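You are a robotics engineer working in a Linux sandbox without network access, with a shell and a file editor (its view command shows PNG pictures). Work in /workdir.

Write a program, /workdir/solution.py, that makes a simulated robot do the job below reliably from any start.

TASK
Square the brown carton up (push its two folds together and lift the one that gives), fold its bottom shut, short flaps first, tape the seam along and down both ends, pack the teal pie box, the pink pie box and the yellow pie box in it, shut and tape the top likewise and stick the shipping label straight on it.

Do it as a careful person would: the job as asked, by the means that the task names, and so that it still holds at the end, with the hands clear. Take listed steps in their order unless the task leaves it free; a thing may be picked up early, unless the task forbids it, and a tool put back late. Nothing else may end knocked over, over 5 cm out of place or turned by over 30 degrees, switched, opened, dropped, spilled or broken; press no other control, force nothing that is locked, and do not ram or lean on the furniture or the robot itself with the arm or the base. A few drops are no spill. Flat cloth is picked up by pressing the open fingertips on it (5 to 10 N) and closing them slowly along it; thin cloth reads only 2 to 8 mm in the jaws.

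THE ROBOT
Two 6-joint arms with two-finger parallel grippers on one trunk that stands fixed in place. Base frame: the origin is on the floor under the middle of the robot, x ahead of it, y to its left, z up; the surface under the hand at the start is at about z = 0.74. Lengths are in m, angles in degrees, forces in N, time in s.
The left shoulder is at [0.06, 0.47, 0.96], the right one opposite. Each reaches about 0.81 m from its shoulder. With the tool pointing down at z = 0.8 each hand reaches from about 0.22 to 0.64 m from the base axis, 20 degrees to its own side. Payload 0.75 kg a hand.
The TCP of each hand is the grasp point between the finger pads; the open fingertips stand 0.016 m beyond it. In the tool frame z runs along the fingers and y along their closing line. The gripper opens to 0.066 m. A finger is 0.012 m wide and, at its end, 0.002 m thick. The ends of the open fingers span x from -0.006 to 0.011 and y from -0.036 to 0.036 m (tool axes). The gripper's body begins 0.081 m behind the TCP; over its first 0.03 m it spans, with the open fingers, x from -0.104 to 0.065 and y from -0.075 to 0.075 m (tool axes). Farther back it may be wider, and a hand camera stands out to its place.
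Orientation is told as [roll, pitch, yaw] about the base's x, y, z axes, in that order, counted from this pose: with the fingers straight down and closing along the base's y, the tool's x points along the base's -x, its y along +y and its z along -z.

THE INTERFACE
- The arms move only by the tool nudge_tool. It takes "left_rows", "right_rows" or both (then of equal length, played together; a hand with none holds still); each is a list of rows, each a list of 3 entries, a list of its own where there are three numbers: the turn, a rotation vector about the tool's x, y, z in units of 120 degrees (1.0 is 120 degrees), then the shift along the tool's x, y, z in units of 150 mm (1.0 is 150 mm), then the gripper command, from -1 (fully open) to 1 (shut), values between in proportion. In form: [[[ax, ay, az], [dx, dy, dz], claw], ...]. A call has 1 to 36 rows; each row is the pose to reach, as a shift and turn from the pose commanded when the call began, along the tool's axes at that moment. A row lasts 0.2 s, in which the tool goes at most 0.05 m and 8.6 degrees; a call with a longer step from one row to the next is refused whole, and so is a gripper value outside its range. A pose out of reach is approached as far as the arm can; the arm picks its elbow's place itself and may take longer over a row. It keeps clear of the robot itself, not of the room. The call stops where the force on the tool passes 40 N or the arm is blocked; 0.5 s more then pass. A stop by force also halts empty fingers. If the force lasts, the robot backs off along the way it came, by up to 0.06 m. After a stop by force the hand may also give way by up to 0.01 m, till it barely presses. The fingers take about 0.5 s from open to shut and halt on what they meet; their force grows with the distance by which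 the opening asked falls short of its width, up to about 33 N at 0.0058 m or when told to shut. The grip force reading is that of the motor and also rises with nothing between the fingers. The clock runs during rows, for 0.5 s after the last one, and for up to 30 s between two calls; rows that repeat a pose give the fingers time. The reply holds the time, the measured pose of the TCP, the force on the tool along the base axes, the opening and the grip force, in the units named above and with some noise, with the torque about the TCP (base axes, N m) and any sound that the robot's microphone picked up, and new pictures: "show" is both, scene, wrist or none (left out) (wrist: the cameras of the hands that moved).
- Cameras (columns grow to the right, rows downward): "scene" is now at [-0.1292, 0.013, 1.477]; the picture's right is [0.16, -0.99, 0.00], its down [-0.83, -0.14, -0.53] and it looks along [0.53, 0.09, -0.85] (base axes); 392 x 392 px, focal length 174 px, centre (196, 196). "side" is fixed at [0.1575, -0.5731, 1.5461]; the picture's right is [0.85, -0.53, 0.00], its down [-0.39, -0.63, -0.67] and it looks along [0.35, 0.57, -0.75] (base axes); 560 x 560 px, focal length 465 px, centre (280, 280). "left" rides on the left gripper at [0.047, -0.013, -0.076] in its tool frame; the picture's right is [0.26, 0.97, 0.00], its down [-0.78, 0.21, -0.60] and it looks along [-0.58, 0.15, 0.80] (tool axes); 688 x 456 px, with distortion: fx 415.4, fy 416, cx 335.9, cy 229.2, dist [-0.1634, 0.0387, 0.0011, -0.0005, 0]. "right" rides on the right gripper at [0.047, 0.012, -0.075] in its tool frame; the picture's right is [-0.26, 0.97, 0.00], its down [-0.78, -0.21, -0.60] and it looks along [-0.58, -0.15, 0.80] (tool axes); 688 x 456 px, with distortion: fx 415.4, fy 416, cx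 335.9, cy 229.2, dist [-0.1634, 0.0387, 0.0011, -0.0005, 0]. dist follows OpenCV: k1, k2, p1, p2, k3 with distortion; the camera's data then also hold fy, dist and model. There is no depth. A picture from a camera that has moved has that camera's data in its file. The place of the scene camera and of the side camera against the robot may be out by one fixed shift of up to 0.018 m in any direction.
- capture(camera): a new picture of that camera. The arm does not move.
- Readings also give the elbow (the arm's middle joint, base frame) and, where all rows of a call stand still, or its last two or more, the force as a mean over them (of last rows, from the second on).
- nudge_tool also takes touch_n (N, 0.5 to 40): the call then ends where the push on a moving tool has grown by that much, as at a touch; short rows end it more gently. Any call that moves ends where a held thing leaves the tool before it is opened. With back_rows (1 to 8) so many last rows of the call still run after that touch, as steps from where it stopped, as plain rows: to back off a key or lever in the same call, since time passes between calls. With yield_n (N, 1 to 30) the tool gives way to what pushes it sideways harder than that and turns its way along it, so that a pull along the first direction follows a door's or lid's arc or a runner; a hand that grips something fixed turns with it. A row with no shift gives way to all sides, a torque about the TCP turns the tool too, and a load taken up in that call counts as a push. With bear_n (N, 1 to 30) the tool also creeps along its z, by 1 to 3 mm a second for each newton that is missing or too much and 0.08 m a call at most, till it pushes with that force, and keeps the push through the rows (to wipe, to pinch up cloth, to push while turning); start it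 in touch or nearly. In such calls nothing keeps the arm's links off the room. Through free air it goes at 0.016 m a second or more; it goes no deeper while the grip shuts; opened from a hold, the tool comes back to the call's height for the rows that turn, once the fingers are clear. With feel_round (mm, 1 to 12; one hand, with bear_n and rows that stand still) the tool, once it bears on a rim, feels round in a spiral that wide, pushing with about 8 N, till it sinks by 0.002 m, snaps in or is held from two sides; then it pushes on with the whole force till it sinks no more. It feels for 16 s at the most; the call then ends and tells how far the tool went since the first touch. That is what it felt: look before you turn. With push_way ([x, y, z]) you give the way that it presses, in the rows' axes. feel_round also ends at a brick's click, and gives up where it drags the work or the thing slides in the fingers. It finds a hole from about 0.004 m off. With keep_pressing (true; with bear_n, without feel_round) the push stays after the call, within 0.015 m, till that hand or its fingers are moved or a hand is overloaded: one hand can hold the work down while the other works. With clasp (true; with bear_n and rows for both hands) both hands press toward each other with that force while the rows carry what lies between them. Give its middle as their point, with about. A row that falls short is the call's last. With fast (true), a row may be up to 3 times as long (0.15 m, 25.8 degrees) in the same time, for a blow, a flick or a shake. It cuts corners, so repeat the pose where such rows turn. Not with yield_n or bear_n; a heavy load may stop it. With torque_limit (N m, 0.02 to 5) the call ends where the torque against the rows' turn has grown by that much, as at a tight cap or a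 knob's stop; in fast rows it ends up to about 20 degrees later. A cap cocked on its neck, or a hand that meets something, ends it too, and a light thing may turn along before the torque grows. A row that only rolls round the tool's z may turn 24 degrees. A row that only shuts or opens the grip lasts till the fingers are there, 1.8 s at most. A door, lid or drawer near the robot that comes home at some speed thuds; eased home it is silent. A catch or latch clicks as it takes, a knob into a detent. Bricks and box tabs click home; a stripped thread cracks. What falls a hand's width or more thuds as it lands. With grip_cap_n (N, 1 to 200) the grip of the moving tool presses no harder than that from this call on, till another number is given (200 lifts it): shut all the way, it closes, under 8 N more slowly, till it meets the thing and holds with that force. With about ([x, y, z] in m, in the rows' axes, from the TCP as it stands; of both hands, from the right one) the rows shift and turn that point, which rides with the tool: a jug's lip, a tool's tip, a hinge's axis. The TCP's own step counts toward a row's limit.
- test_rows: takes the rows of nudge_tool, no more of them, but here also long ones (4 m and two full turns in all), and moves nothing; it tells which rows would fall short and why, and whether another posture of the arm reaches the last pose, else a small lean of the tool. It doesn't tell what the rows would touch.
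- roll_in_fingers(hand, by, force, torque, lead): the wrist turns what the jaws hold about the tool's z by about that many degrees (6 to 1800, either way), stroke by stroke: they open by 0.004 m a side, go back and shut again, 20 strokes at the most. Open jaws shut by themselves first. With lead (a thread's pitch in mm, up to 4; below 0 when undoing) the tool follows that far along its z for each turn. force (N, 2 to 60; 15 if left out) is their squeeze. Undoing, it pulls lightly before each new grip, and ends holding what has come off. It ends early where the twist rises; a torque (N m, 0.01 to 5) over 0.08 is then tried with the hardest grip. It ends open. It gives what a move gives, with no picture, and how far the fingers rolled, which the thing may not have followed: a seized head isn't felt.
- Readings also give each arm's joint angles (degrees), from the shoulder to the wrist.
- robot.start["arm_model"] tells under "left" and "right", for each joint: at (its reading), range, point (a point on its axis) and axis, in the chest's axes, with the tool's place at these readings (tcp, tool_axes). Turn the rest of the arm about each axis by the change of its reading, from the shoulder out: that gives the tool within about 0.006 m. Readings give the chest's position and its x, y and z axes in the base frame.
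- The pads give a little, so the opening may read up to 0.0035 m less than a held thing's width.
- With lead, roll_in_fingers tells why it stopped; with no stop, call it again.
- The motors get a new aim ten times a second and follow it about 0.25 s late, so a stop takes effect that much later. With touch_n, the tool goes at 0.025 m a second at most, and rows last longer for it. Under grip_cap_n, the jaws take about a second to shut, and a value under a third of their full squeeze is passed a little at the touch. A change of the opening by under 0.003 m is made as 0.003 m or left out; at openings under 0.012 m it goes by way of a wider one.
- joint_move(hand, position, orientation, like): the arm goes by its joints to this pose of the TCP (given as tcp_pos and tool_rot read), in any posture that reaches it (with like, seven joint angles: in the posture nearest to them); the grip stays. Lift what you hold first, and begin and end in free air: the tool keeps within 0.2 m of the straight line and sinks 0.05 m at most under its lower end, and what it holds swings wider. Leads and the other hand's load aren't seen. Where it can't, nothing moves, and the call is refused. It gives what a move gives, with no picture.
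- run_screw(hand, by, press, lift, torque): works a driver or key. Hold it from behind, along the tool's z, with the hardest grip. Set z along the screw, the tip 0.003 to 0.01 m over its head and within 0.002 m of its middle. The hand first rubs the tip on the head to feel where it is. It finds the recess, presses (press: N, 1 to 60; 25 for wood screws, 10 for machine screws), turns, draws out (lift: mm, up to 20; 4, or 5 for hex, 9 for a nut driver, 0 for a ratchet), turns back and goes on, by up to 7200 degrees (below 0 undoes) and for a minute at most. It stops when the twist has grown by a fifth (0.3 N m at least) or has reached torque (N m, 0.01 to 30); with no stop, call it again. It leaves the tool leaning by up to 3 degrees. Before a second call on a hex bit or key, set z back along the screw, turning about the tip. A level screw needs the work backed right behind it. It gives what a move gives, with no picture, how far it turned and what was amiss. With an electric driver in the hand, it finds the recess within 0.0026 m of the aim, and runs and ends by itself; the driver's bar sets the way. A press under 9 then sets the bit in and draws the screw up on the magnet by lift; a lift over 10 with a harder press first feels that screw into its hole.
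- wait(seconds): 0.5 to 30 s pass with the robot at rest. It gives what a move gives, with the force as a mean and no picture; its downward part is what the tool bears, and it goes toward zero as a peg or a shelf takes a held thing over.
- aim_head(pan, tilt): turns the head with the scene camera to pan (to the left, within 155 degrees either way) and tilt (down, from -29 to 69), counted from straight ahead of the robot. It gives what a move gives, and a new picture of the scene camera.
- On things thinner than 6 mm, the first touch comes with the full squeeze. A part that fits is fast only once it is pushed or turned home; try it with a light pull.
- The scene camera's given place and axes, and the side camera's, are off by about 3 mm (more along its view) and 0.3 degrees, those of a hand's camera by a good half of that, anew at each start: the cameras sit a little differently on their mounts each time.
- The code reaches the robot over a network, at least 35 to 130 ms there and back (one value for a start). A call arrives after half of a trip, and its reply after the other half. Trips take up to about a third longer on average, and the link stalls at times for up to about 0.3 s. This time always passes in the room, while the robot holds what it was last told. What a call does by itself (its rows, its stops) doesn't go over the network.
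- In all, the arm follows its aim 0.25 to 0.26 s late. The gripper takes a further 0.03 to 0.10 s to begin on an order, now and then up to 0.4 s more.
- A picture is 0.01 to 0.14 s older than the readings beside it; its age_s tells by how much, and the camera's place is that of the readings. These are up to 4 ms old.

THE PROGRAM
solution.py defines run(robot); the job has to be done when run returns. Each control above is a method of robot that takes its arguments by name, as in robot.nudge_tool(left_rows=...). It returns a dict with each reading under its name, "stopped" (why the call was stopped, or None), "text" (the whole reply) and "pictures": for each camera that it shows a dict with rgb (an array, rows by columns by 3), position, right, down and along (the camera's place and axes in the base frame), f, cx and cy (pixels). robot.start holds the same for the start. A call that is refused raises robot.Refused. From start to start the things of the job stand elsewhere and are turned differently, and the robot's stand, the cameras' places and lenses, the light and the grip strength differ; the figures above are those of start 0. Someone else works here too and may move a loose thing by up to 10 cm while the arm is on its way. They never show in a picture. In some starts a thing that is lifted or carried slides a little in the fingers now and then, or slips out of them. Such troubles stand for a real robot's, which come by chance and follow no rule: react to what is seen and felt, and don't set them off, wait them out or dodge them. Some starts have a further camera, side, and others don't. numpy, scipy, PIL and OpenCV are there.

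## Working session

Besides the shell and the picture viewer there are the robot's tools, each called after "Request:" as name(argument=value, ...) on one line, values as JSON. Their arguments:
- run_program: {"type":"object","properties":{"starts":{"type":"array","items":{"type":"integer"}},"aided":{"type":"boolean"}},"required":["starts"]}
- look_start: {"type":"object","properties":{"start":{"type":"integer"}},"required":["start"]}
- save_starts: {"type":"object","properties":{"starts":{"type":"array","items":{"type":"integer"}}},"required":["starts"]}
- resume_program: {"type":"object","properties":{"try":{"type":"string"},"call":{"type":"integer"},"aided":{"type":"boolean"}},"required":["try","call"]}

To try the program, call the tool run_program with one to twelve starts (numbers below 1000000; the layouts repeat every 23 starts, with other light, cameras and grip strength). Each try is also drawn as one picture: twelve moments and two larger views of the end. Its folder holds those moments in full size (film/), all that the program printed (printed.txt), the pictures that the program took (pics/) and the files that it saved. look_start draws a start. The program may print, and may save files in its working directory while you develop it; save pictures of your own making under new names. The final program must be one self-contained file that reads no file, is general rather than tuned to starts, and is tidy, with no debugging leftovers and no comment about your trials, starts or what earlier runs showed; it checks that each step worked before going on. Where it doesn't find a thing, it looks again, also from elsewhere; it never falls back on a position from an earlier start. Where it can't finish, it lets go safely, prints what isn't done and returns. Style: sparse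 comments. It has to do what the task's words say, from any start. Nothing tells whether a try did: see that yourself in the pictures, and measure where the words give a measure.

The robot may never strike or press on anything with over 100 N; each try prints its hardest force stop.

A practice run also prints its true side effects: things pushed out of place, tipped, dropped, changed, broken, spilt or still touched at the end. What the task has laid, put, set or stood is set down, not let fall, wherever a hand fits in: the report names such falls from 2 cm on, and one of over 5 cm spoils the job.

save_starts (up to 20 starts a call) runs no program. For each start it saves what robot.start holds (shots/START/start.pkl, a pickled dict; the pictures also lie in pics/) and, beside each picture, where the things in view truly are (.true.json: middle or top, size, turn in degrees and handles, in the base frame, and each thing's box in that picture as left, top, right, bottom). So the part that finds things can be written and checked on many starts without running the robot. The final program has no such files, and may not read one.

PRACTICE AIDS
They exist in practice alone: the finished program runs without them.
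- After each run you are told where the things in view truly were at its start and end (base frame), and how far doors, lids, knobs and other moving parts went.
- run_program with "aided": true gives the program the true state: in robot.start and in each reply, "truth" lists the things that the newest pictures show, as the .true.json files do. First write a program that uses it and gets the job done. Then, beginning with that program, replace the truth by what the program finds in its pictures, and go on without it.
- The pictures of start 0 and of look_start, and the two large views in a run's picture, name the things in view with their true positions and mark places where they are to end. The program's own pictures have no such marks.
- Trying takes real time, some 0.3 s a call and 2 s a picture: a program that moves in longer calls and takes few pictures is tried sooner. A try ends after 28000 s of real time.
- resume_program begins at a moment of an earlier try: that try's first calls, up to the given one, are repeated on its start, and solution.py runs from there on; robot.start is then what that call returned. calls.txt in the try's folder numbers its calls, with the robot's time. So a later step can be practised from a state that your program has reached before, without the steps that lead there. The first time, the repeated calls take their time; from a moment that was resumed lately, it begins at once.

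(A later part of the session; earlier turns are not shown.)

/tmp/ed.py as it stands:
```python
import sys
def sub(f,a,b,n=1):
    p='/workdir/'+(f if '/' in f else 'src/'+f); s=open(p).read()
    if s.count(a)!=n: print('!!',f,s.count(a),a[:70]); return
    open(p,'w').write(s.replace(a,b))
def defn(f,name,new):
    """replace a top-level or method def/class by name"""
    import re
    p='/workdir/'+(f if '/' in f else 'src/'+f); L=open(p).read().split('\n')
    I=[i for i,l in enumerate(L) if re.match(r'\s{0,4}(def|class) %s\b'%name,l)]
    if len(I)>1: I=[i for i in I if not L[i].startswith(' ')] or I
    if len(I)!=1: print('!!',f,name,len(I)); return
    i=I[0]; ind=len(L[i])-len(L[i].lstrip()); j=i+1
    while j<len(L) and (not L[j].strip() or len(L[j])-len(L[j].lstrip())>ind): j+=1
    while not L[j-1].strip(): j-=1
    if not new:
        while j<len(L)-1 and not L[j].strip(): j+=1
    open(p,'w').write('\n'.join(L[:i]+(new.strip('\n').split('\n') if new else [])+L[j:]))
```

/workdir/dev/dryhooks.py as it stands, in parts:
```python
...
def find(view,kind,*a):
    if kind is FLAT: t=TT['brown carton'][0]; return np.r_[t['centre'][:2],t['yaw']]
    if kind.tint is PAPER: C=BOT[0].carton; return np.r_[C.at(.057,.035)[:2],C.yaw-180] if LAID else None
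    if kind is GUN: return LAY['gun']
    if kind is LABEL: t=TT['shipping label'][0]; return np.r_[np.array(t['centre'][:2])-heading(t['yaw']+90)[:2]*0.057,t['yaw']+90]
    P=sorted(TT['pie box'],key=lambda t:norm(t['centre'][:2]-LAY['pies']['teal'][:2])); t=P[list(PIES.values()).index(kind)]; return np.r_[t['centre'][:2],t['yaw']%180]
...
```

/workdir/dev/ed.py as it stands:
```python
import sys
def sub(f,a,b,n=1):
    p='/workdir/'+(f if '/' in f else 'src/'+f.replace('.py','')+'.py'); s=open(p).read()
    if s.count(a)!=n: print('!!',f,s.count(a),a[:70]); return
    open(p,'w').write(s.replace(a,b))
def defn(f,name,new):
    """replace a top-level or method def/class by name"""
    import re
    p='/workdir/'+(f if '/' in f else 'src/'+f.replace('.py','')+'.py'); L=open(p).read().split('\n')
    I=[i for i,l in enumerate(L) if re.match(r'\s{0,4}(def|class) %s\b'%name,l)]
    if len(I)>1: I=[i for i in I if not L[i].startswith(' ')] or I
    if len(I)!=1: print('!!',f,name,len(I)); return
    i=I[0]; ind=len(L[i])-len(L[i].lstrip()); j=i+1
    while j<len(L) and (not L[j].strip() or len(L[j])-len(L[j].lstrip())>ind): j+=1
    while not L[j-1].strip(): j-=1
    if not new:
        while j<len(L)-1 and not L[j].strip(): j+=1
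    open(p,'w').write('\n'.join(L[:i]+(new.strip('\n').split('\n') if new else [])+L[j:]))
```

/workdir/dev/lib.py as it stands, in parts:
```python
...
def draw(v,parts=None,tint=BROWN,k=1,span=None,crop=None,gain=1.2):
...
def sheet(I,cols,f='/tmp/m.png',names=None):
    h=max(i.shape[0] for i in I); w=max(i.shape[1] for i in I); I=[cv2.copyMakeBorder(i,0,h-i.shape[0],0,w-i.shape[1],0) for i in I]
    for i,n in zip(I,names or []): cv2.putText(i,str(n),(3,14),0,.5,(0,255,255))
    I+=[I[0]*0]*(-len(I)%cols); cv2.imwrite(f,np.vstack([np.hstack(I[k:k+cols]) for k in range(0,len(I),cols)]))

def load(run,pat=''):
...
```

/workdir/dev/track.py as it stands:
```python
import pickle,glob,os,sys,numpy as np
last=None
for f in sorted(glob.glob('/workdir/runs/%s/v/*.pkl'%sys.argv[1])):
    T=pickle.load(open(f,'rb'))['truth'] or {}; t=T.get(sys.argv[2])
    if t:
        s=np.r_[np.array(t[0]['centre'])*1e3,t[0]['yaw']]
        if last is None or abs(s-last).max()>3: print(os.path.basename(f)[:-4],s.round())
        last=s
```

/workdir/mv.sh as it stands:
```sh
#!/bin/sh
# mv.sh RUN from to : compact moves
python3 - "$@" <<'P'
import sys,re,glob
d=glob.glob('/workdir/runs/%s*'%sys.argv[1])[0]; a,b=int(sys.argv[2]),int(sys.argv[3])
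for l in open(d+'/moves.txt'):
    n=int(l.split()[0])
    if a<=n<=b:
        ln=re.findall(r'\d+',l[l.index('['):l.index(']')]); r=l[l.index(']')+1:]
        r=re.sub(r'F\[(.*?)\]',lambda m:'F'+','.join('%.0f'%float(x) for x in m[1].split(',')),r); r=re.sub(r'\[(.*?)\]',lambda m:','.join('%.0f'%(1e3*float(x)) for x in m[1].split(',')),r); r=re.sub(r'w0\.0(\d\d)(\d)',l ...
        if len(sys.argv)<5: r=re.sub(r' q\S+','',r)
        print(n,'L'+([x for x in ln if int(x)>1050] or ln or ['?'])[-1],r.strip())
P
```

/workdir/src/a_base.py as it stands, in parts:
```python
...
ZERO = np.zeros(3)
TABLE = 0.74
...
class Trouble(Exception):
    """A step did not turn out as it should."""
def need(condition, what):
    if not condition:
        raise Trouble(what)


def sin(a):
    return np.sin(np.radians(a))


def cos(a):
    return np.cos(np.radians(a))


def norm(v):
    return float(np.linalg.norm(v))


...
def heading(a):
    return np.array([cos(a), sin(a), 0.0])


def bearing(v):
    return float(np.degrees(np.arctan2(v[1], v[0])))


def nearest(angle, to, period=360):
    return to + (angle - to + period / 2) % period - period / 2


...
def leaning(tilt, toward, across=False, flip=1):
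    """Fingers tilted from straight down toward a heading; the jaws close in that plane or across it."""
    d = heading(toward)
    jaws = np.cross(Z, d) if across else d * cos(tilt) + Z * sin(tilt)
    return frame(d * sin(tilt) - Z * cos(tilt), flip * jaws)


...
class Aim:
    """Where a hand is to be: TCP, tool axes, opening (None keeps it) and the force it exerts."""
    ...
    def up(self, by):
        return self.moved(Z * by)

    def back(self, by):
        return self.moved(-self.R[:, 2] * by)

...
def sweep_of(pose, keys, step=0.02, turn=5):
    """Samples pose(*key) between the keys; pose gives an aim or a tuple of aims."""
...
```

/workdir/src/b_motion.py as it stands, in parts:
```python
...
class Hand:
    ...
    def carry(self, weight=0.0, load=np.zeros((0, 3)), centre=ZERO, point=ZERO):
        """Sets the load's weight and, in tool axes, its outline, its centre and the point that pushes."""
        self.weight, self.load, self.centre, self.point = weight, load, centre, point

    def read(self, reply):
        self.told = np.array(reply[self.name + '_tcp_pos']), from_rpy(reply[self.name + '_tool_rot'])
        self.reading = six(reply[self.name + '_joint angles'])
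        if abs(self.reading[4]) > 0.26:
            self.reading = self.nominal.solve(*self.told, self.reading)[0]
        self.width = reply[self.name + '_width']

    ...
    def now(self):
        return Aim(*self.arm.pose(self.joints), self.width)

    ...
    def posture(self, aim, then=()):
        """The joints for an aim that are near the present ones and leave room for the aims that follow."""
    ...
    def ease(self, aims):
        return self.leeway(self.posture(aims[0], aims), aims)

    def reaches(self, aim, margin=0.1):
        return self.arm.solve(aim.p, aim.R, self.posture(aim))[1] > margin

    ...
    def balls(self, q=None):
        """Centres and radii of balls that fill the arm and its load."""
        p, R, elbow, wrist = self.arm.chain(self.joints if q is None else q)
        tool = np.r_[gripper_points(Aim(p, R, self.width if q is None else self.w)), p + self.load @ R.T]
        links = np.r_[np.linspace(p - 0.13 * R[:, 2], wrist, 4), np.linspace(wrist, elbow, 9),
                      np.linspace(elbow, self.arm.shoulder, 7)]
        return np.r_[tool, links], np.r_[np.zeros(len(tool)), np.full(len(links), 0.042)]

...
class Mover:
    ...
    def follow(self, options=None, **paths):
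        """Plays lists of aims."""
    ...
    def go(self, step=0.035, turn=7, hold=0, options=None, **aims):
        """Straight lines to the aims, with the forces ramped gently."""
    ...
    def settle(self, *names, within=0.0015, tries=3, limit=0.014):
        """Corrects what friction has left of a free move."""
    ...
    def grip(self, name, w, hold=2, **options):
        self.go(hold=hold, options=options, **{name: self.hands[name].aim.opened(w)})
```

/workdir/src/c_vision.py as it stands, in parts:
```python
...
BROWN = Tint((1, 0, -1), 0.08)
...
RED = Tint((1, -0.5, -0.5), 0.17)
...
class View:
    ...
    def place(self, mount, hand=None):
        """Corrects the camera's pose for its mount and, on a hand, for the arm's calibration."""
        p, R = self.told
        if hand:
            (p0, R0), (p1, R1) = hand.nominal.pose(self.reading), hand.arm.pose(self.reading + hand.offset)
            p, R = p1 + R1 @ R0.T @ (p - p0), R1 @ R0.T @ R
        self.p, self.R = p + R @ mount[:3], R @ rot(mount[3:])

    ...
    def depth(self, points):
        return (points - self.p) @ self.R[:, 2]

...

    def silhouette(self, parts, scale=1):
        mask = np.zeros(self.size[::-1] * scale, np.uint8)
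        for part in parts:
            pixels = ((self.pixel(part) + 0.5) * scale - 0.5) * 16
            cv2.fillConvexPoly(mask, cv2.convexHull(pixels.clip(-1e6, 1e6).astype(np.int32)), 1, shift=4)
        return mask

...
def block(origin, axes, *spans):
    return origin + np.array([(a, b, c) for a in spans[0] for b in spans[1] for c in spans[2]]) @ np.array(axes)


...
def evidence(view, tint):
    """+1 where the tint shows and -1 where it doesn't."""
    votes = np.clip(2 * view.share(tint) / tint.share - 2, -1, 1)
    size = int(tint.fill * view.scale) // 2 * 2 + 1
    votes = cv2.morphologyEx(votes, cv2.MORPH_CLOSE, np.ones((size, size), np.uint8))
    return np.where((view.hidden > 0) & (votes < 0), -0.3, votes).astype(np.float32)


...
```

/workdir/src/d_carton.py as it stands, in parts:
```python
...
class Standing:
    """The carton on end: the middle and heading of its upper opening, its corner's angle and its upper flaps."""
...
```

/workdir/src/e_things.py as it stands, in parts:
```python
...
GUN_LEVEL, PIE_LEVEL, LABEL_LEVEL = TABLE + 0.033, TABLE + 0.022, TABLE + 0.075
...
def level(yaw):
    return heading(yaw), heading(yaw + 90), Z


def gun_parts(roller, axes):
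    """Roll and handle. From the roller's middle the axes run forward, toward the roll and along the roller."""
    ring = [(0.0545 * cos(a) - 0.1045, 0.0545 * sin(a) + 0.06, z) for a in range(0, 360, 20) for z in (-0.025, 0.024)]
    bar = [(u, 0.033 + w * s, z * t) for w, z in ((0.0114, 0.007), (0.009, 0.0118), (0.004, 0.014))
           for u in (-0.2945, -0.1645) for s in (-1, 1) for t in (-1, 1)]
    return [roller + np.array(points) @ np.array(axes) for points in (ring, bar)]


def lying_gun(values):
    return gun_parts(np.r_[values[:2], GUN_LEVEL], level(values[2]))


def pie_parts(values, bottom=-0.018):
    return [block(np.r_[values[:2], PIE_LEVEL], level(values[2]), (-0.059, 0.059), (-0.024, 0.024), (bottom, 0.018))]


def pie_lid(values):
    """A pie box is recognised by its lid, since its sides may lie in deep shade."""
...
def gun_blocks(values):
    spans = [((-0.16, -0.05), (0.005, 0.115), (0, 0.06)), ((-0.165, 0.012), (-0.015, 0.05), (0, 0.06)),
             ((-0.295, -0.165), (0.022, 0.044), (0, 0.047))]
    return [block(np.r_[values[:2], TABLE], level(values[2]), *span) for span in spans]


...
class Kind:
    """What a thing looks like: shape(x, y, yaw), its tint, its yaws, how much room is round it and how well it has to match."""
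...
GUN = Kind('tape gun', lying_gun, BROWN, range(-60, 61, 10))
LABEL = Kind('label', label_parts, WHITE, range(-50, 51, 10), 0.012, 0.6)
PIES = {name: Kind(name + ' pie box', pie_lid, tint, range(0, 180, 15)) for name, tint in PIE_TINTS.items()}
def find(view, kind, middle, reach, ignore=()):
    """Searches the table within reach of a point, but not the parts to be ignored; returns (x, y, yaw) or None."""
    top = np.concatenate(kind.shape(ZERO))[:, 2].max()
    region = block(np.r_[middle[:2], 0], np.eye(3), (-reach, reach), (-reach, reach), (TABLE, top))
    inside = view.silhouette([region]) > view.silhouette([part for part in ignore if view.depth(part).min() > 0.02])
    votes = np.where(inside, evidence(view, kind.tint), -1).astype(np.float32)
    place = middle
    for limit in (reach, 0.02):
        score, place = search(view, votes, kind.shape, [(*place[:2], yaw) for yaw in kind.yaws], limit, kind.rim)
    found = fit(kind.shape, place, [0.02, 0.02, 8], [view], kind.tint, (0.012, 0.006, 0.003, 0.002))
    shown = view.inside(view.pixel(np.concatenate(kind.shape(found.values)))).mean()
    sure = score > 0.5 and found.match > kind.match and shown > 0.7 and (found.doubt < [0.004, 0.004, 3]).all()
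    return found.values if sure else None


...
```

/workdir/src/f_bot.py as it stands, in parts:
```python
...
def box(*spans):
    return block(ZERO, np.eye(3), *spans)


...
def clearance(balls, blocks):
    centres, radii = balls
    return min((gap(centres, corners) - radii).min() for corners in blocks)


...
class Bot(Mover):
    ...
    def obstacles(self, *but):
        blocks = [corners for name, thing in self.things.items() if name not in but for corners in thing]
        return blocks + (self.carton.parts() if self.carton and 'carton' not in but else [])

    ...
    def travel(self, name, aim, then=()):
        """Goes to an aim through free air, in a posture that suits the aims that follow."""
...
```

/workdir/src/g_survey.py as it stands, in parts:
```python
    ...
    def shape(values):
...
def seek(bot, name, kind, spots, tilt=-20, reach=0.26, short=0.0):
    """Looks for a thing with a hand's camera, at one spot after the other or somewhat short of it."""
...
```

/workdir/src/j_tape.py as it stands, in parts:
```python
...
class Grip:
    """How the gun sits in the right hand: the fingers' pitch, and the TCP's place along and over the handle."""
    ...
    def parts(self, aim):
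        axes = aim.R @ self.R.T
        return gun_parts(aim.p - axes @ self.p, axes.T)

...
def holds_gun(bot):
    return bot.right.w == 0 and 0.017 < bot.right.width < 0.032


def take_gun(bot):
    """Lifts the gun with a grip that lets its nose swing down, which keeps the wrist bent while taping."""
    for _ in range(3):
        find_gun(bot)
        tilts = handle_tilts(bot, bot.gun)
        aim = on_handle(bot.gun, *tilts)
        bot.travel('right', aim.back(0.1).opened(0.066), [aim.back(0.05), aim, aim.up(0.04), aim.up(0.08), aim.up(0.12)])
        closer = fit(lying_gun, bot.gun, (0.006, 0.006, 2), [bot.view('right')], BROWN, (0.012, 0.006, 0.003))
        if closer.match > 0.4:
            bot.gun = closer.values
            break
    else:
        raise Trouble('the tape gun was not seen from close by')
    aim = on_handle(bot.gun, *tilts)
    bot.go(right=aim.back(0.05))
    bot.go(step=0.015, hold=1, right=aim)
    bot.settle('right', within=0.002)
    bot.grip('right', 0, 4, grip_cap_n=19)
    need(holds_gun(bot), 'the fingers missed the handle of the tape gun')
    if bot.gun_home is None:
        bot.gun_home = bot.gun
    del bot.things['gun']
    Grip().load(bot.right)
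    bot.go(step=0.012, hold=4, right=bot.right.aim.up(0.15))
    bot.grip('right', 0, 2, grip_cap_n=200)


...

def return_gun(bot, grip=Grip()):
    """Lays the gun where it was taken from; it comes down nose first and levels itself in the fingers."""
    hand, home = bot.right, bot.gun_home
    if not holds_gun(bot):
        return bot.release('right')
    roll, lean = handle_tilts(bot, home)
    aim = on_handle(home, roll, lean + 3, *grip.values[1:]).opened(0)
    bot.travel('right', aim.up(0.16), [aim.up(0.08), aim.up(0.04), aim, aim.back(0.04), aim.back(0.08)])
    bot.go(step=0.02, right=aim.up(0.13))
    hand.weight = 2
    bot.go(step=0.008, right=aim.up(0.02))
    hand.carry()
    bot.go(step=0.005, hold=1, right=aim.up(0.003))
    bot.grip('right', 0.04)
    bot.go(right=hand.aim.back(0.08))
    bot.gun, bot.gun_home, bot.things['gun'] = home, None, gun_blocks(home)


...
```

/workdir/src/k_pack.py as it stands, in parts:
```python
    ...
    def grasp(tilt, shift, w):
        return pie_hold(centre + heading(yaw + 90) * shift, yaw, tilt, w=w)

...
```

View /tmp/m.png

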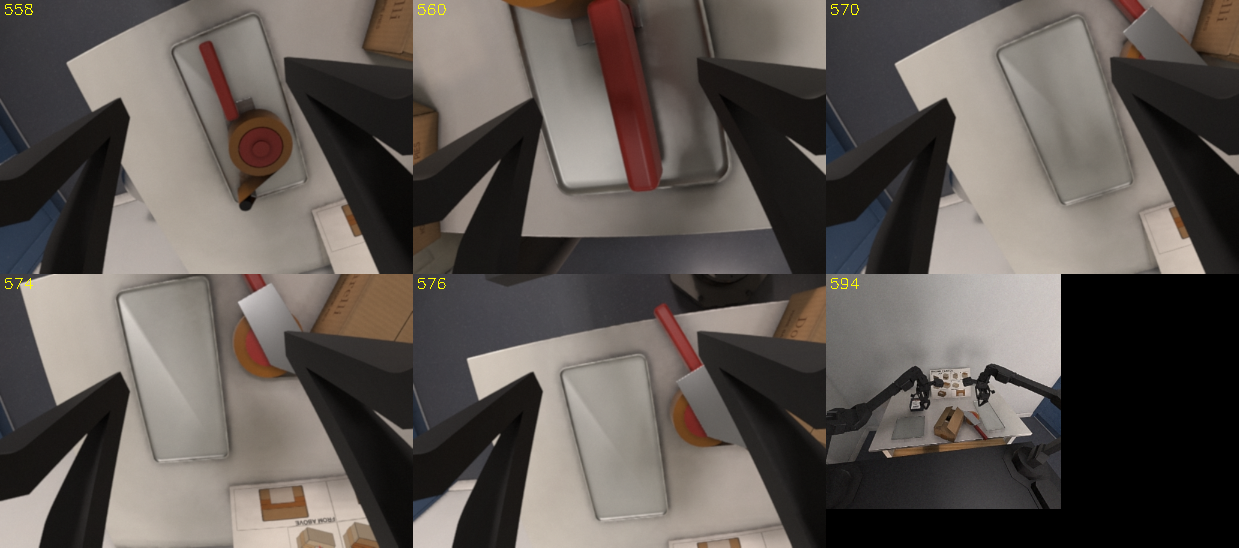

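```bash
cd /workdir && grep -l "left the tool" runs/*/log.txt | while read f; do d=${f%/log.txt}; echo ${d#runs/} $(grep -A1 "STOP.*left the tool" $f | grep -v "^--" | cut -c1-48 | tr '\n' '|' | cut -c1-260); done; sed -n 1,200p runs/085_start22/calls.txt | tail -1 | cut -c1-200; grep -n "^56[3-7]" runs/085_start22/calls.txt | cut -c1-120
```

```text
037_start22 STOP stopped in row 3 (left hand): the held thin| pose [ 0.3397 -0.1206 0.9017] a [-0.74 0.66|
069_start2 c121 STOP stopped in row 7 (right hand): the hel|c121 TROUBLE square_up a move was stopped: stopp|
071_start2 c137 STOP stopped in row 2 (right hand): the hel|c137 TROUBLE square_up a move was stopped: stopp|c163 STOP stopped in row 2 (right hand): the hel|c163 TROUBLE square_up a move was stopped: stopp|c189 STOP stopped in row 2 (right hand): the hel|c189 TROUBLE sq
071_start22 c116 STOP stopped in row 2 (right hand): the hel|c116 TROUBLE square_up a move was stopped: stopp|c145 STOP stopped in row 2 (right hand): the hel|c145 TROUBLE square_up a move was stopped: stopp|c174 STOP stopped in row 2 (right hand): the hel|c174 TROUBLE sq
071_start9 c116 STOP stopped in row 2 (right hand): the hel|c116 TROUBLE square_up a move was stopped: stopp|c145 STOP stopped in row 2 (right hand): the hel|c145 TROUBLE square_up a move was stopped: stopp|c174 STOP stopped in row 2 (right hand): the hel|c174 TROUBLE sq
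072_start9 c251 STOP stopped in row 11 (right hand): the he|c258 TROUBLE shut_tape a move was stopped: stopp|
074_start3 c560 STOP stopped in row 10 (right hand): the he|c560 TROUBLE shut_tape2 a move was stopped: stop|
074_start6 c256 STOP stopped in row 5 (right hand): the hel|c256 TROUBLE shut_tape a move was stopped: stopp|
079_start15 c82 STOP stopped in row 7 (right hand): the held|c82 CAP 27 a move was stopped: stopped in row 7 |
080_start6 c579 STOP stopped in row 1 (left hand): the held|c580 TROUBLE open_for_packing a move was stopped|
085_start22 c566 STOP stopped in row 11 (right hand): the he|c566 GUN TROUBLE a move was stopped: stopped in |
200 317.9 s nudge_tool
563:563 967.1 s nudge_tool
564:564 971.1 s nudge_tool
565:565 972.3 s nudge_tool
566:566 975.9 s nudge_tool
567:567 978.0 s nudge_tool
```

```bash
cd /workdir && for x in "072_start9 247 251" "074_start3 556 560" "074_start6 252 256" "080_start6 576 579" "085_start21 596 602"; do echo $x; ./mv.sh $x q | cut -c1-90; done; for d in 072_start9 074_start3 074_start6; do tail -3 runs/$d/printed.txt | cut -c1-100; python3 dev/track.py $d 'red tape gun' | tail -2; done 2>&1 | tail -12
```

```text
072_start9 247 251
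247 L1705 r 484,-488,771 F6,1,-5 w45 q6,27,121,-60,20,-108
248 L1705 r 482,-488,772 F7,0,-6 w45 q6,26,122,-60,20,-108
249 L471 r 483,-486,775 F3,1,-1 w23 q6,26,122,-60,20,-107
250 L1710 r 489,-487,899 F1,-1,-11 w22 q6,9,117,-32,36,-140
251 L1782 r 557,-428,958 F-2,1,-2 w0 q8,15,93,-11,50,-106
074_start3 556 560
557 L1727 r 490,-505,814 F-6,0,3 w45 q2,20,119,-38,23,-133
558 L1728 r 509,-518,770 F-6,0,3 w45 q-0,29,115,-46,18,-127
559 L471 r 512,-518,772 F-9,0,6 w23 q-0,29,115,-47,18,-125
560 L1734 r 519,-517,902 F-1,0,-1 w0 q-0,12,110,-23,34,-152
074_start6 252 256
252 L1729 r 501,-522,772 F-0,-0,-5 w45 q0,28,117,-56,20,-124
253 L1729 r 501,-523,774 F7,2,-4 w45 q0,28,118,-58,20,-123
254 L1729 r 498,-522,773 F-2,0,2 w45 q0,28,118,-55,20,-126
255 L471 r 499,-521,775 F-3,1,10 w23 q1,28,118,-55,20,-126
256 L1734 r 506,-520,848 F0,-0,0 w0 q0,17,116,-38,26,-145
080_start6 576 579
576 L2142 l 541,214,825 F2,-2,-6 w47 q24,45,66,11,67,-75
577 L2143 l 539,214,959 F0,-1,-4 w45 q24,38,52,10,87,-73
579 L1080 l 539,214,967 F-3,1,1 w30 q24,38,52,10,87,-73
085_start21 596 602
596 L1084 r 520,-206,1127 F-11,-5,-10 w22 q23,18,60,20,76,-40
597 L1084 r 542,-195,1068 F1,1,-1 w22 q23,21,65,22,67,-43
598 L1885 r 541,-196,1063 F1,-1,-1 w22 q23,22,66,21,68,-44
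599 L1885 r 536,-197,1064 F14,6,-1 w22 q23,21,66,22,68,-44
600 L1885 r 541,-198,1064 F-11,-5,-7 w22 q22,21,66,22,67,-44
0006_calibrate_scene [ 528. -482.  773.  -12.]
0309_shut_tape_right [ 515. -420.  775.  -15.]
Trouble: the carton was not recognised.
Trouble: the fingers missed the yellow pie box.
Trouble: a move was stopped: stopped in row 10 (right hand): the held thing left the tool; the comma
0257_shut_tape_right [ 579. -227. 1076.  140.]
0556_shut_tape2_right [ 558. -504.  773.   -9.]
Trouble: a move was stopped: stopped in row 5 (right hand): the held thing left the tool; the comman
Trouble: a move was stopped: stopped in row 3 (left hand): the force on the tool passed its limit at
Trouble: the carton has been moved.
0302_shut_tape_right [ 547. -507.  773.   -4.]
0315_shut_tape_right [ 589. -234. 1095. -160.]
```

```bash
cd /workdir
sed -n '/^def search/,/^def /p' src/c_vision.py; grep -n "^def gun_blocks" -A3 src/*.py | cut -d- -f3-; grep -n "^def level\|^def block\|^def sweep_of\|^def box" -A7 src/*.py | cut -d- -f3- | grep -v '^$' | head -40; grep -n "seek(" src/*.py | cut -c1-170; grep -n "gun_home\|find_gun\|bot.gun\b" src/*.py | grep -v j_tape | cut -c1-140
```

```text
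def search(view, votes, shape, places, reach, rim):
    """Slides shape(x, y, ...) over the votes from each of the places; returns the best score (to 1) and place."""
    results = []
    for place in places:
        place = np.array(place, float)
        for limit in (reach, 0.02):
            parts = shape(place)
            mask = view.silhouette(parts, 2)
            mask = cv2.resize(mask.astype(np.float32), tuple(view.size), interpolation=cv2.INTER_AREA)
            mask = 1.6 * mask - 0.6 * cv2.dilate(mask, np.ones((int(rim * view.scale + 1) * 2 + 1,) * 2, np.uint8))
            x, y, w, h = cv2.boundingRect((mask != 0).astype(np.uint8))
            if w * h == 0:
                break
            centre = np.concatenate(parts).mean(0)
            m = int(limit * view.scale) + 1
            padded = cv2.copyMakeBorder(votes, m, m, m, m, cv2.BORDER_CONSTANT, value=-0.3)
            scores = cv2.matchTemplate(padded[y:y + h + 2 * m, x:x + w + 2 * m], mask[y:y + h, x:x + w], cv2.TM_CCORR)
            _, score, _, shift = cv2.minMaxLoc(scores)
            place[:2] += (view.on(view.pixel(centre) + shift - m, centre[2]) - centre)[:2].clip(-0.5, 0.5)
        else:
            results.append((score / abs(mask).sum(), place))
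    return max(results, key=lambda result: result[0], default=(0, np.array(places[0], float)))


src/e_things.py:38:def gun_blocks(values):
    spans = [((-0.16, -0.05), (0.005, 0.115), (0, 0.06)), ((-0.165, 0.012), (-0.015, 0.05), (0, 0.06)),
             ((-0.295, -0.165), (0.022, 0.044), (0, 0.047))]
    return [block(np.r_[values[:2], TABLE], level(values[2]), *span) for span in spans]
src/a_base.py:121:def sweep_of(pose, keys, step=0.02, turn=5):
    """Samples pose(*key) between the keys; pose gives an aim or a tuple of aims."""
    out = []
    for k0, k1 in zip(keys, keys[1:]):
        k0, k1 = np.array(k0, float), np.array(k1, float)
        ends = zip(np.atleast_1d(pose(*k0)), np.atleast_1d(pose(*k1)))
        n = 1 + int(max(max(norm(a.p - b.p) / step, np.degrees(norm(rotvec(a.R.T @ b.R))) / turn) for a, b in ends))
        out += [pose(*k) for k in np.linspace(k0, k1, n + 1)[1:]]
src/c_vision.py:199:def block(origin, axes, *spans):
    return origin + np.array([(a, b, c) for a in spans[0] for b in spans[1] for c in spans[2]]) @ np.array(axes)
def table_white(views):
    colours = np.concatenate([view.table_colours() for view in views]).astype(float)
    blue = colours[:, 2]
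    return np.median(colours[(blue >= np.percentile(blue, 75)) & (blue <= np.percentile(blue, 95))], axis=0)
src/e_things.py:7:def level(yaw):
    return heading(yaw), heading(yaw + 90), Z
def gun_parts(roller, axes):
    """Roll and handle. From the roller's middle the axes run forward, toward the roll and along the roller."""
    ring = [(0.0545 * cos(a) - 0.1045, 0.0545 * sin(a) + 0.06, z) for a in range(0, 360, 20) for z in (-0.025, 0.024)]
    bar = [(u, 0.033 + w * s, z * t) for w, z in ((0.0114, 0.007), (0.009, 0.0118), (0.004, 0.014))
src/f_bot.py:3:def box(*spans):
    return block(ZERO, np.eye(3), *spans)
def gap(points, corners):
    """Signed distances from points to a block."""
    edges = corners[[4, 2, 1]] - corners[0]
    sizes = np.linalg.norm(edges, axis=1)
src/g_survey.py:82:def seek(bot, name, kind, spots, tilt=-20, reach=0.26, short=0.0):
src/g_survey.py:93:    bot.gun = seek(bot, 'right', GUN, [(0.5, -0.52), (0.5, -0.62), (0.55, -0.42), (0.42, -0.45)], short=0.08)
src/g_survey.py:98:    bot.label = seek(bot, 'left', LABEL, [(0.66, 0.13), (0.62, 0.24), (0.62, 0.02)], 20, 0.2)
src/f_bot.py:30:        self.edge = self.carton = self.before = self.gun = self.gun_home = self.label = None
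src/g_survey.py:92:def find_gun(bot):
src/g_survey.py:93:    bot.gun = seek(bot, 'right', GUN, [(0.5, -0.52), (0.5, -0.62), (0.55, -0.42), (0.42, -0.45)], short=0.08)
src/g_survey.py:94:    bot.things['gun'] = gun_blocks(bot.gun)
src/g_survey.py:124:    find_gun(bot)
src/m_main.py:5:        if bot.gun_home is not None and holds_gun(bot):
src/m_main.py:16:            if count and bot.gun is not None:
```

```bash
cd /workdir && python3 - <<'E'
exec(open('/workdir/dev/ed.py').read())
defn('e_things','lying_gun','''def lying_gun(values):
    return gun_parts(np.r_[values[:2], GUN_LEVEL], level(values[2]))


def upturned_gun(values):
    """The gun on its other side, where its side plate hides most of the roll."""
    roll, handle = gun_parts(np.r_[values[:2], GUN_LEVEL - 0.007], np.multiply(level(values[2]), [[1], [-1], [-1]]))
    return [roll[4:16], handle]
''')
defn('e_things','gun_blocks','''def gun_blocks(values, side=1):
    spans = [((-0.16, -0.05), (0.005, 0.115), (0, 0.06)), ((-0.165, 0.012), (-0.015, 0.05), (0, 0.06)),
             ((-0.295, -0.165), (0.022, 0.044), (0, 0.047))]
    return [block(np.r_[values[:2], TABLE], np.multiply(level(values[2]), [[1], [side], [1]]), *span) for span in spans]
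''')
sub('e_things',"LABEL = Kind(","FALLEN_GUN = {side: Kind('tape gun', shape, BROWN, range(-180, 180, 10))\n              for side, shape in ((1, lying_gun), (-1, upturned_gun))}\nLABEL = Kind(")
E
cat > /tmp/g5.py <<'E'
exec(open('/workdir/dev/lib.py').read())
_s=search;_f=fit;LS=[0,0]
def search(*a): r=_s(*a); LS[0]=r[0]; return r
def fit(*a): r=_f(*a); LS[1]=r; return r
C=Standing(.394,-.114,149,93,90,90,90,90,inverted=False); I=[]
for v in load('085_start22','shut_tape2_right'):
    n=int(v.file[:4])
    if n in (558,570,574,576):
        for s,k in FALLEN_GUN.items():
            t=time.time(); p=find(v,k,(.5,-.42),.3,C.parts()); print(n,s,p,'score %.2f m%.2f'%(LS[0],LS[1].match),LS[1].values,LS[1].doubt,'%.1fs'%(time.time()-t))
            if s<0 and n>572: I.append(draw(v,k.shape(LS[1].values),crop=(np.array([.42,-.33,.77]),(300,330))))
sheet(I,2)
E
python3 /tmp/g5.py
```

```text
558 1 [ 0.6431 -0.5202 -0.0792] score 0.93 m0.83 [ 0.6431 -0.5202 -0.0792] [0.0011 0.0012 0.1482] 1.1s
558 -1 None score 0.49 m0.53 [ 0.4934 -0.3815  0.5669] [0.0011 0.0012 0.3098] 1.0s
570 1 None score 0.93 m0.05 [ 0.4211 -0.2066 61.8088] [0.0144 0.0186 6.3322] 1.0s
570 -1 None score 0.82 m0.56 [ 0.4411 -0.2366 -6.4679] [0.0024 0.0024 1.4428] 0.9s
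574 1 None score 0.01 m0.36 [  0.534   -0.3906 -11.1312] [0.0012 0.0013 0.3164] 1.2s
574 -1 None score 0.48 m0.33 [ 0.4933 -0.213  26.2643] [0.0011 0.0012 0.2784] 1.0s
576 1 None score -0.06 m0.33 [ 0.5469 -0.3706  0.567 ] [0.0012 0.0012 0.2311] 1.1s
576 -1 None score 0.52 m0.21 [ 0.4861 -0.1968 30.2434] [0.0011 0.0012 0.1135] 1.1s
```

View /tmp/m.png

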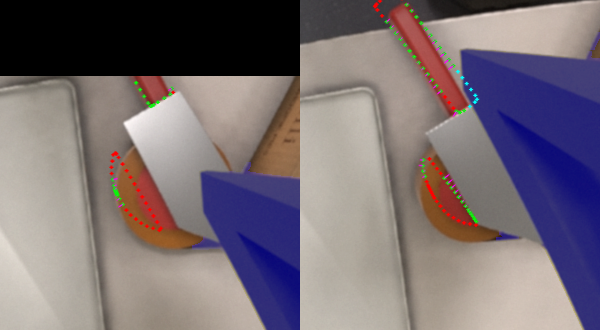

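```bash
cd /workdir && python3 - <<'E'
exec(open('/workdir/dev/ed.py').read())
defn('e_things','upturned_gun','''def lying_handle(values):
    """The gun's handle, from its middle."""
    handle = gun_parts(ZERO, level(values[2]))[1]
    return [handle - handle.mean(0) + np.r_[values[:2], GUN_LEVEL - 0.006]]
''')
sub('e_things',"FALLEN_GUN = {side: Kind('tape gun', shape, BROWN, range(-180, 180, 10))\n              for side, shape in ((1, lying_gun), (-1, upturned_gun))}\n","HANDLE = Kind('fallen tape gun', lying_handle, RED, range(0, 180, 8))\n")
sub('j_tape','''def return_gun(bot, grip=Grip()):''','''def find_fallen_gun(bot):
    """Finds the gun by its handle; its roll tells which way it points and which side is up (1 or -1)."""
    spots = [bot.right.now.p[:2], (0.47, -0.5), (0.42, -0.32), (0.6, -0.32), (0.58, -0.1), (0.36, 0.04), (0.55, -0.65)]
    handle = seek(bot, 'right', HANDLE, spots, short=0.06)
    handle = seek(bot, 'right', HANDLE, [handle[:2], handle[:2] - [0.08, 0]], reach=0.12)
    view, middle = bot.view('right'), np.r_[handle[:2], GUN_LEVEL]
    coloured = (evidence(view, BROWN) > 0.5) > view.silhouette(view.ahead(bot.carton.parts()))

    def roll_seen(pose):
        axes = level(*pose)
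        return (coloured * view.silhouette(gun_parts(middle + np.dot([0.23, -0.033, 0], axes), axes)[:1])).sum()

    return middle, *max(product((handle[2], handle[2] + 180), (1, -1)), key=roll_seen)


def by_handle_end(nose, yaw, flip, rise, lean):
    """The hand at the end of the handle, which rises from the nose that rests on the table."""
    return Aim(nose + 0.258 * (Z * sin(rise) - heading(yaw) * cos(rise)), leaning(lean, yaw, True, flip), 0)


def recover_gun(bot):
    """Lets a gun that has fallen hang by the end of its handle, and lays it right side up in its place."""
    hand, home = bot.right, bot.gun_home
    middle, yaw, side = find_fallen_gun(bot)
    nose = np.r_[home[:2], TABLE + 0.004] + np.dot([0.012, 0.033, 0], level(home[2]))
    if side == 1 and abs(nearest(yaw - home[2], 0)) < 15 and norm((middle + 0.242 * heading(home[2]) - nose)[:2]) < 0.025:
        return
    end = np.r_[(middle - 0.016 * heading(yaw))[:2], TABLE + 0.024]
    lifted = end + 0.3 * Z - heading(bearing(end - hand.arm.shoulder)) * max(0, norm((end - hand.arm.shoulder)[:2]) - 0.47)

    def merit(grasp):
        R = leaning(grasp[0], yaw, True, grasp[1])
        low, high = Aim(end, R), Aim(lifted, R)
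        room = clearance(hand.balls(hand.posture(low)), bot.obstacles('table'))
        return hand.reaches(high) + min(room, 0.03) * 30 + min(hand.ease([low, high]), 0.5) - abs(grasp[0]) / 300

    lean, flip = max(product((0, -15, 15, -30, 30), (1, -1)), key=merit)
    aim = Aim(end, leaning(lean, yaw, True, flip), 0.05)
    bot.travel('right', aim.back(0.08), [aim, Aim(lifted, aim.R)])
    bot.go(step=0.015, hold=1, right=aim)
    bot.settle('right', within=0.003)
    bot.grip('right', 0, 4, grip_cap_n=14)
    need(holds_gun(bot), 'the fingers missed the handle of the fallen tape gun')
    hand.carry(3, box((-0.1, 0.1), (-0.1, 0.1), (-0.26, -0.1)) @ aim.R, -0.1 * Z @ aim.R)
    bot.go(step=0.015, right=Aim(lifted, aim.R, 0))
    lying = partial(by_handle_end, nose, home[2], side * flip)
    way = sweep_of(lying, [(72, 30), (45, 10), (6.5, -5)], 0.012)
    bot.travel('right', lying(72, 30).up(0.04), way)
    bot.go(step=0.008, right=way[0])
    hand.carry(2)
    bot.follow(right=way)
    hand.carry()
    bot.grip('right', 0.045, grip_cap_n=200)
    bot.go(right=hand.aim.back(0.08))
    raise Trouble('the tape gun fell and has been laid back')


def return_gun(bot, grip=Grip()):''')
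sub('e_things','''def level(yaw):
    return heading(yaw), heading(yaw + 90), Z''','''def level(yaw, side=1):
    return heading(yaw), side * heading(yaw + 90), Z''')
sub('e_things','def gun_blocks(values, side=1):','def gun_blocks(values):')
sub('e_things','np.multiply(level(values[2]), [[1], [side], [1]])','level(values[2])')
sub('e_things','view.silhouette([part for part in ignore if view.depth(part).min() > 0.02])','view.silhouette(view.ahead(ignore))')
sub('c_vision','    def silhouette(','''    def ahead(self, parts):
        return [part for part in parts if self.depth(part).min() > 0.02]

    def silhouette(''')
E
grep -n "def silhouette" -A10 src/c_vision.py | cut -d- -f2-; grep -n "^def evidence" -A6 src/c_vision.py | cut -d- -f2-;  grep -n "^RED\|^BROWN" src/*.py; cat > /tmp/g5.py <<'E'
exec(open('/workdir/dev/lib.py').read())
_s=search;_f=fit;LS=[0,0]
def search(*a): r=_s(*a); LS[0]=r[0]; return r
def fit(*a): r=_f(*a); LS[1]=r; return r
C=Standing(.394,-.114,149,93,90,90,90,90,inverted=False); I=[]
for v in load('085_start22','shut_tape2_right'):
    n=int(v.file[:4])
    if n in (558,570,574,576):
        p=find(v,HANDLE,(.5,-.42),.3,C.parts()); print(n,p,'score %.2f m%.2f'%(LS[0],LS[1].match),LS[1].values,LS[1].doubt)
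        if p is not None:
            col=(evidence(v, BROWN) > 0.5) > v.silhouette(v.ahead(C.parts())); m=np.r_[p[:2],GUN_LEVEL]
            print([(round(o[0]),o[1],int((col*v.silhouette(gun_parts(m+np.dot([.23,-.033,0],level(*o)),level(*o))[:1])).sum())) for o in product((p[2],p[2]+180),(1,-1))])
E
python3 /tmp/g5.py
```

```text
121:    def silhouette(self, parts, scale=1):
        mask = np.zeros(self.size[::-1] * scale, np.uint8)
        for part in parts:
            pixels = ((self.pixel(part) + 0.5) * scale - 0.5) * 16
            cv2.fillConvexPoly(mask, cv2.convexHull(pixels.clip(-1e6, 1e6).astype(np.int32)), 1, shift=4)
        return mask

    def outline(self, parts):
        """Points on the outline of convex parts, as (corner, corner, share), with outward normals in pixels."""
        corners = np.concatenate(parts)
        xy = self.flat(corners) * self.f[0]
269:def evidence(view, tint):
    """+1 where the tint shows and -1 where it doesn't."""
    votes = np.clip(2 * view.share(tint) / tint.share - 2, -1, 1)
    size = int(tint.fill * view.scale) // 2 * 2 + 1
    votes = cv2.morphologyEx(votes, cv2.MORPH_CLOSE, np.ones((size, size), np.uint8))
    return np.where((view.hidden > 0) & (votes < 0), -0.3, votes).astype(np.float32)

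src/c_vision.py:12:BROWN = Tint((1, 0, -1), 0.08)
src/c_vision.py:14:RED = Tint((1, -0.5, -0.5), 0.17)
558 [ 0.4133 -0.487  -0.5705] score 0.83 m0.80 [ 0.4133 -0.487  -0.5705] [0.0011 0.001  0.2477]
[(-1, 1, 9398), (-1, -1, 4004), (179, 1, 0), (179, -1, 0)]
570 None score 0.88 m0.00 [ 0.996  -0.3682  8.    ] [0.02 0.02 8.  ]
574 None score 0.40 m0.28 [ 0.4737 -0.3243 23.7652] [0.0011 0.001  0.3946]
576 [ 0.3052 -0.3428 25.5712] score 0.58 m0.39 [ 0.3052 -0.3428 25.5712] [0.0011 0.0011 0.2736]
[(26, 1, 0), (26, -1, 2731), (206, 1, 0), (206, -1, 0)]
```

```bash
cd /workdir && wc -l src/*.py && cat b.sh lg.sh && cat dev/r.py && cat src/m_main.py && ls runs | tail -15
```

```text
   203 src/a_base.py
   277 src/b_motion.py
   309 src/c_vision.py
    89 src/d_carton.py
    97 src/e_things.py
   125 src/f_bot.py
   211 src/g_survey.py
   241 src/h_square.py
   231 src/i_fold.py
   257 src/j_tape.py
   228 src/k_pack.py
   103 src/l_label.py
    49 src/m_main.py
  2420 total
#!/bin/sh
# b.sh MAIN [dry starts...] : dev build
cd /workdir; m=$1; shift; cat src/*.py dev/hooks.py dev/m2.py $m > solution.py; python3 -m py_compile solution.py && [ -n "$1" ] && python3 dev/dry2.py "$@" 2>&1 | tail -60; true
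#!/bin/sh
# lg.sh RUN[_startS] [regex] [tail] [width]
case $1 in *_*) D=/workdir/runs/$1;; *) D=$(ls -d /workdir/runs/$1*);; esac
for d in $D; do echo "== ${d##*/}"; grep -E "${2:-.}" $d/log.txt | grep -v -E "^c[0-9]+ +(fit|KEEP|misfit 0.0)" | sed 's/  */ /g; s/\[ /[/g; s/ 1.00$//; s/ | exp[^|]*|/ |/; s/ -\?0\.[0-9][0-9] / 0 /g; s/ -\?0\.[0-9][0-9] / 0 /g; s/stopped in row/row/; s/; the commanded.*now[a-z ]*//' | tail -${3:-30} | cut -c1-${4:-170}; done
def run(robot): stages(Bot(Spy(robot)))
# ---------------------------------------------------------------- the job

def retreat(bot):
    for _ in range(3):
        if bot.gun_home is not None and holds_gun(bot):
            with suppress(Trouble):
                return_gun(bot)
    for name in HANDS:
        bot.release(name)


def attempt(bot, steps, tries=5):
    """Runs the steps, which skip what is already done; after trouble it looks afresh and starts over."""
    for count in range(tries):
        try:
            if count and bot.gun is not None:
                look(bot, *HANDS)
            for step in steps:
                step(bot)
            return True
        except Trouble as trouble:
            print('Trouble: %s.' % trouble)
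            retreat(bot)
    return False


def phases():
    return {'find the things': [calibrate, find_things],
            'square the carton up, shut and tape its bottom':
                [square_up, turn_over, fold_bottom_shorts, bring_to_work, shut_and_tape],
            'stand the carton on its bottom': [turn_back],
            'pack the pie boxes': [pack_pies],
            'shut and tape the top': [ready_top, fold_top_shorts, bring_to_work, shut_and_tape],
            'stick the label on': [bring_to_work, stick_label]}


def work(bot, undone):
    for what, steps in list(undone.items()):
        if not attempt(bot, steps):
            break
        del undone[what]
    for name in HANDS:
        with suppress(Trouble):
            bot.travel(name, AWAY[name])
    print('Not done: %s.' % '; '.join(undone) if undone else 'The carton is packed, taped and labelled.')


def run(robot):
    work(Bot(robot), phases())
082_start3
082_start9
083_start3
083_start4
083_start9
084_start7
084_start9
085_start11
085_start12
085_start13
085_start14
085_start16
085_start18
085_start21
085_start22
```

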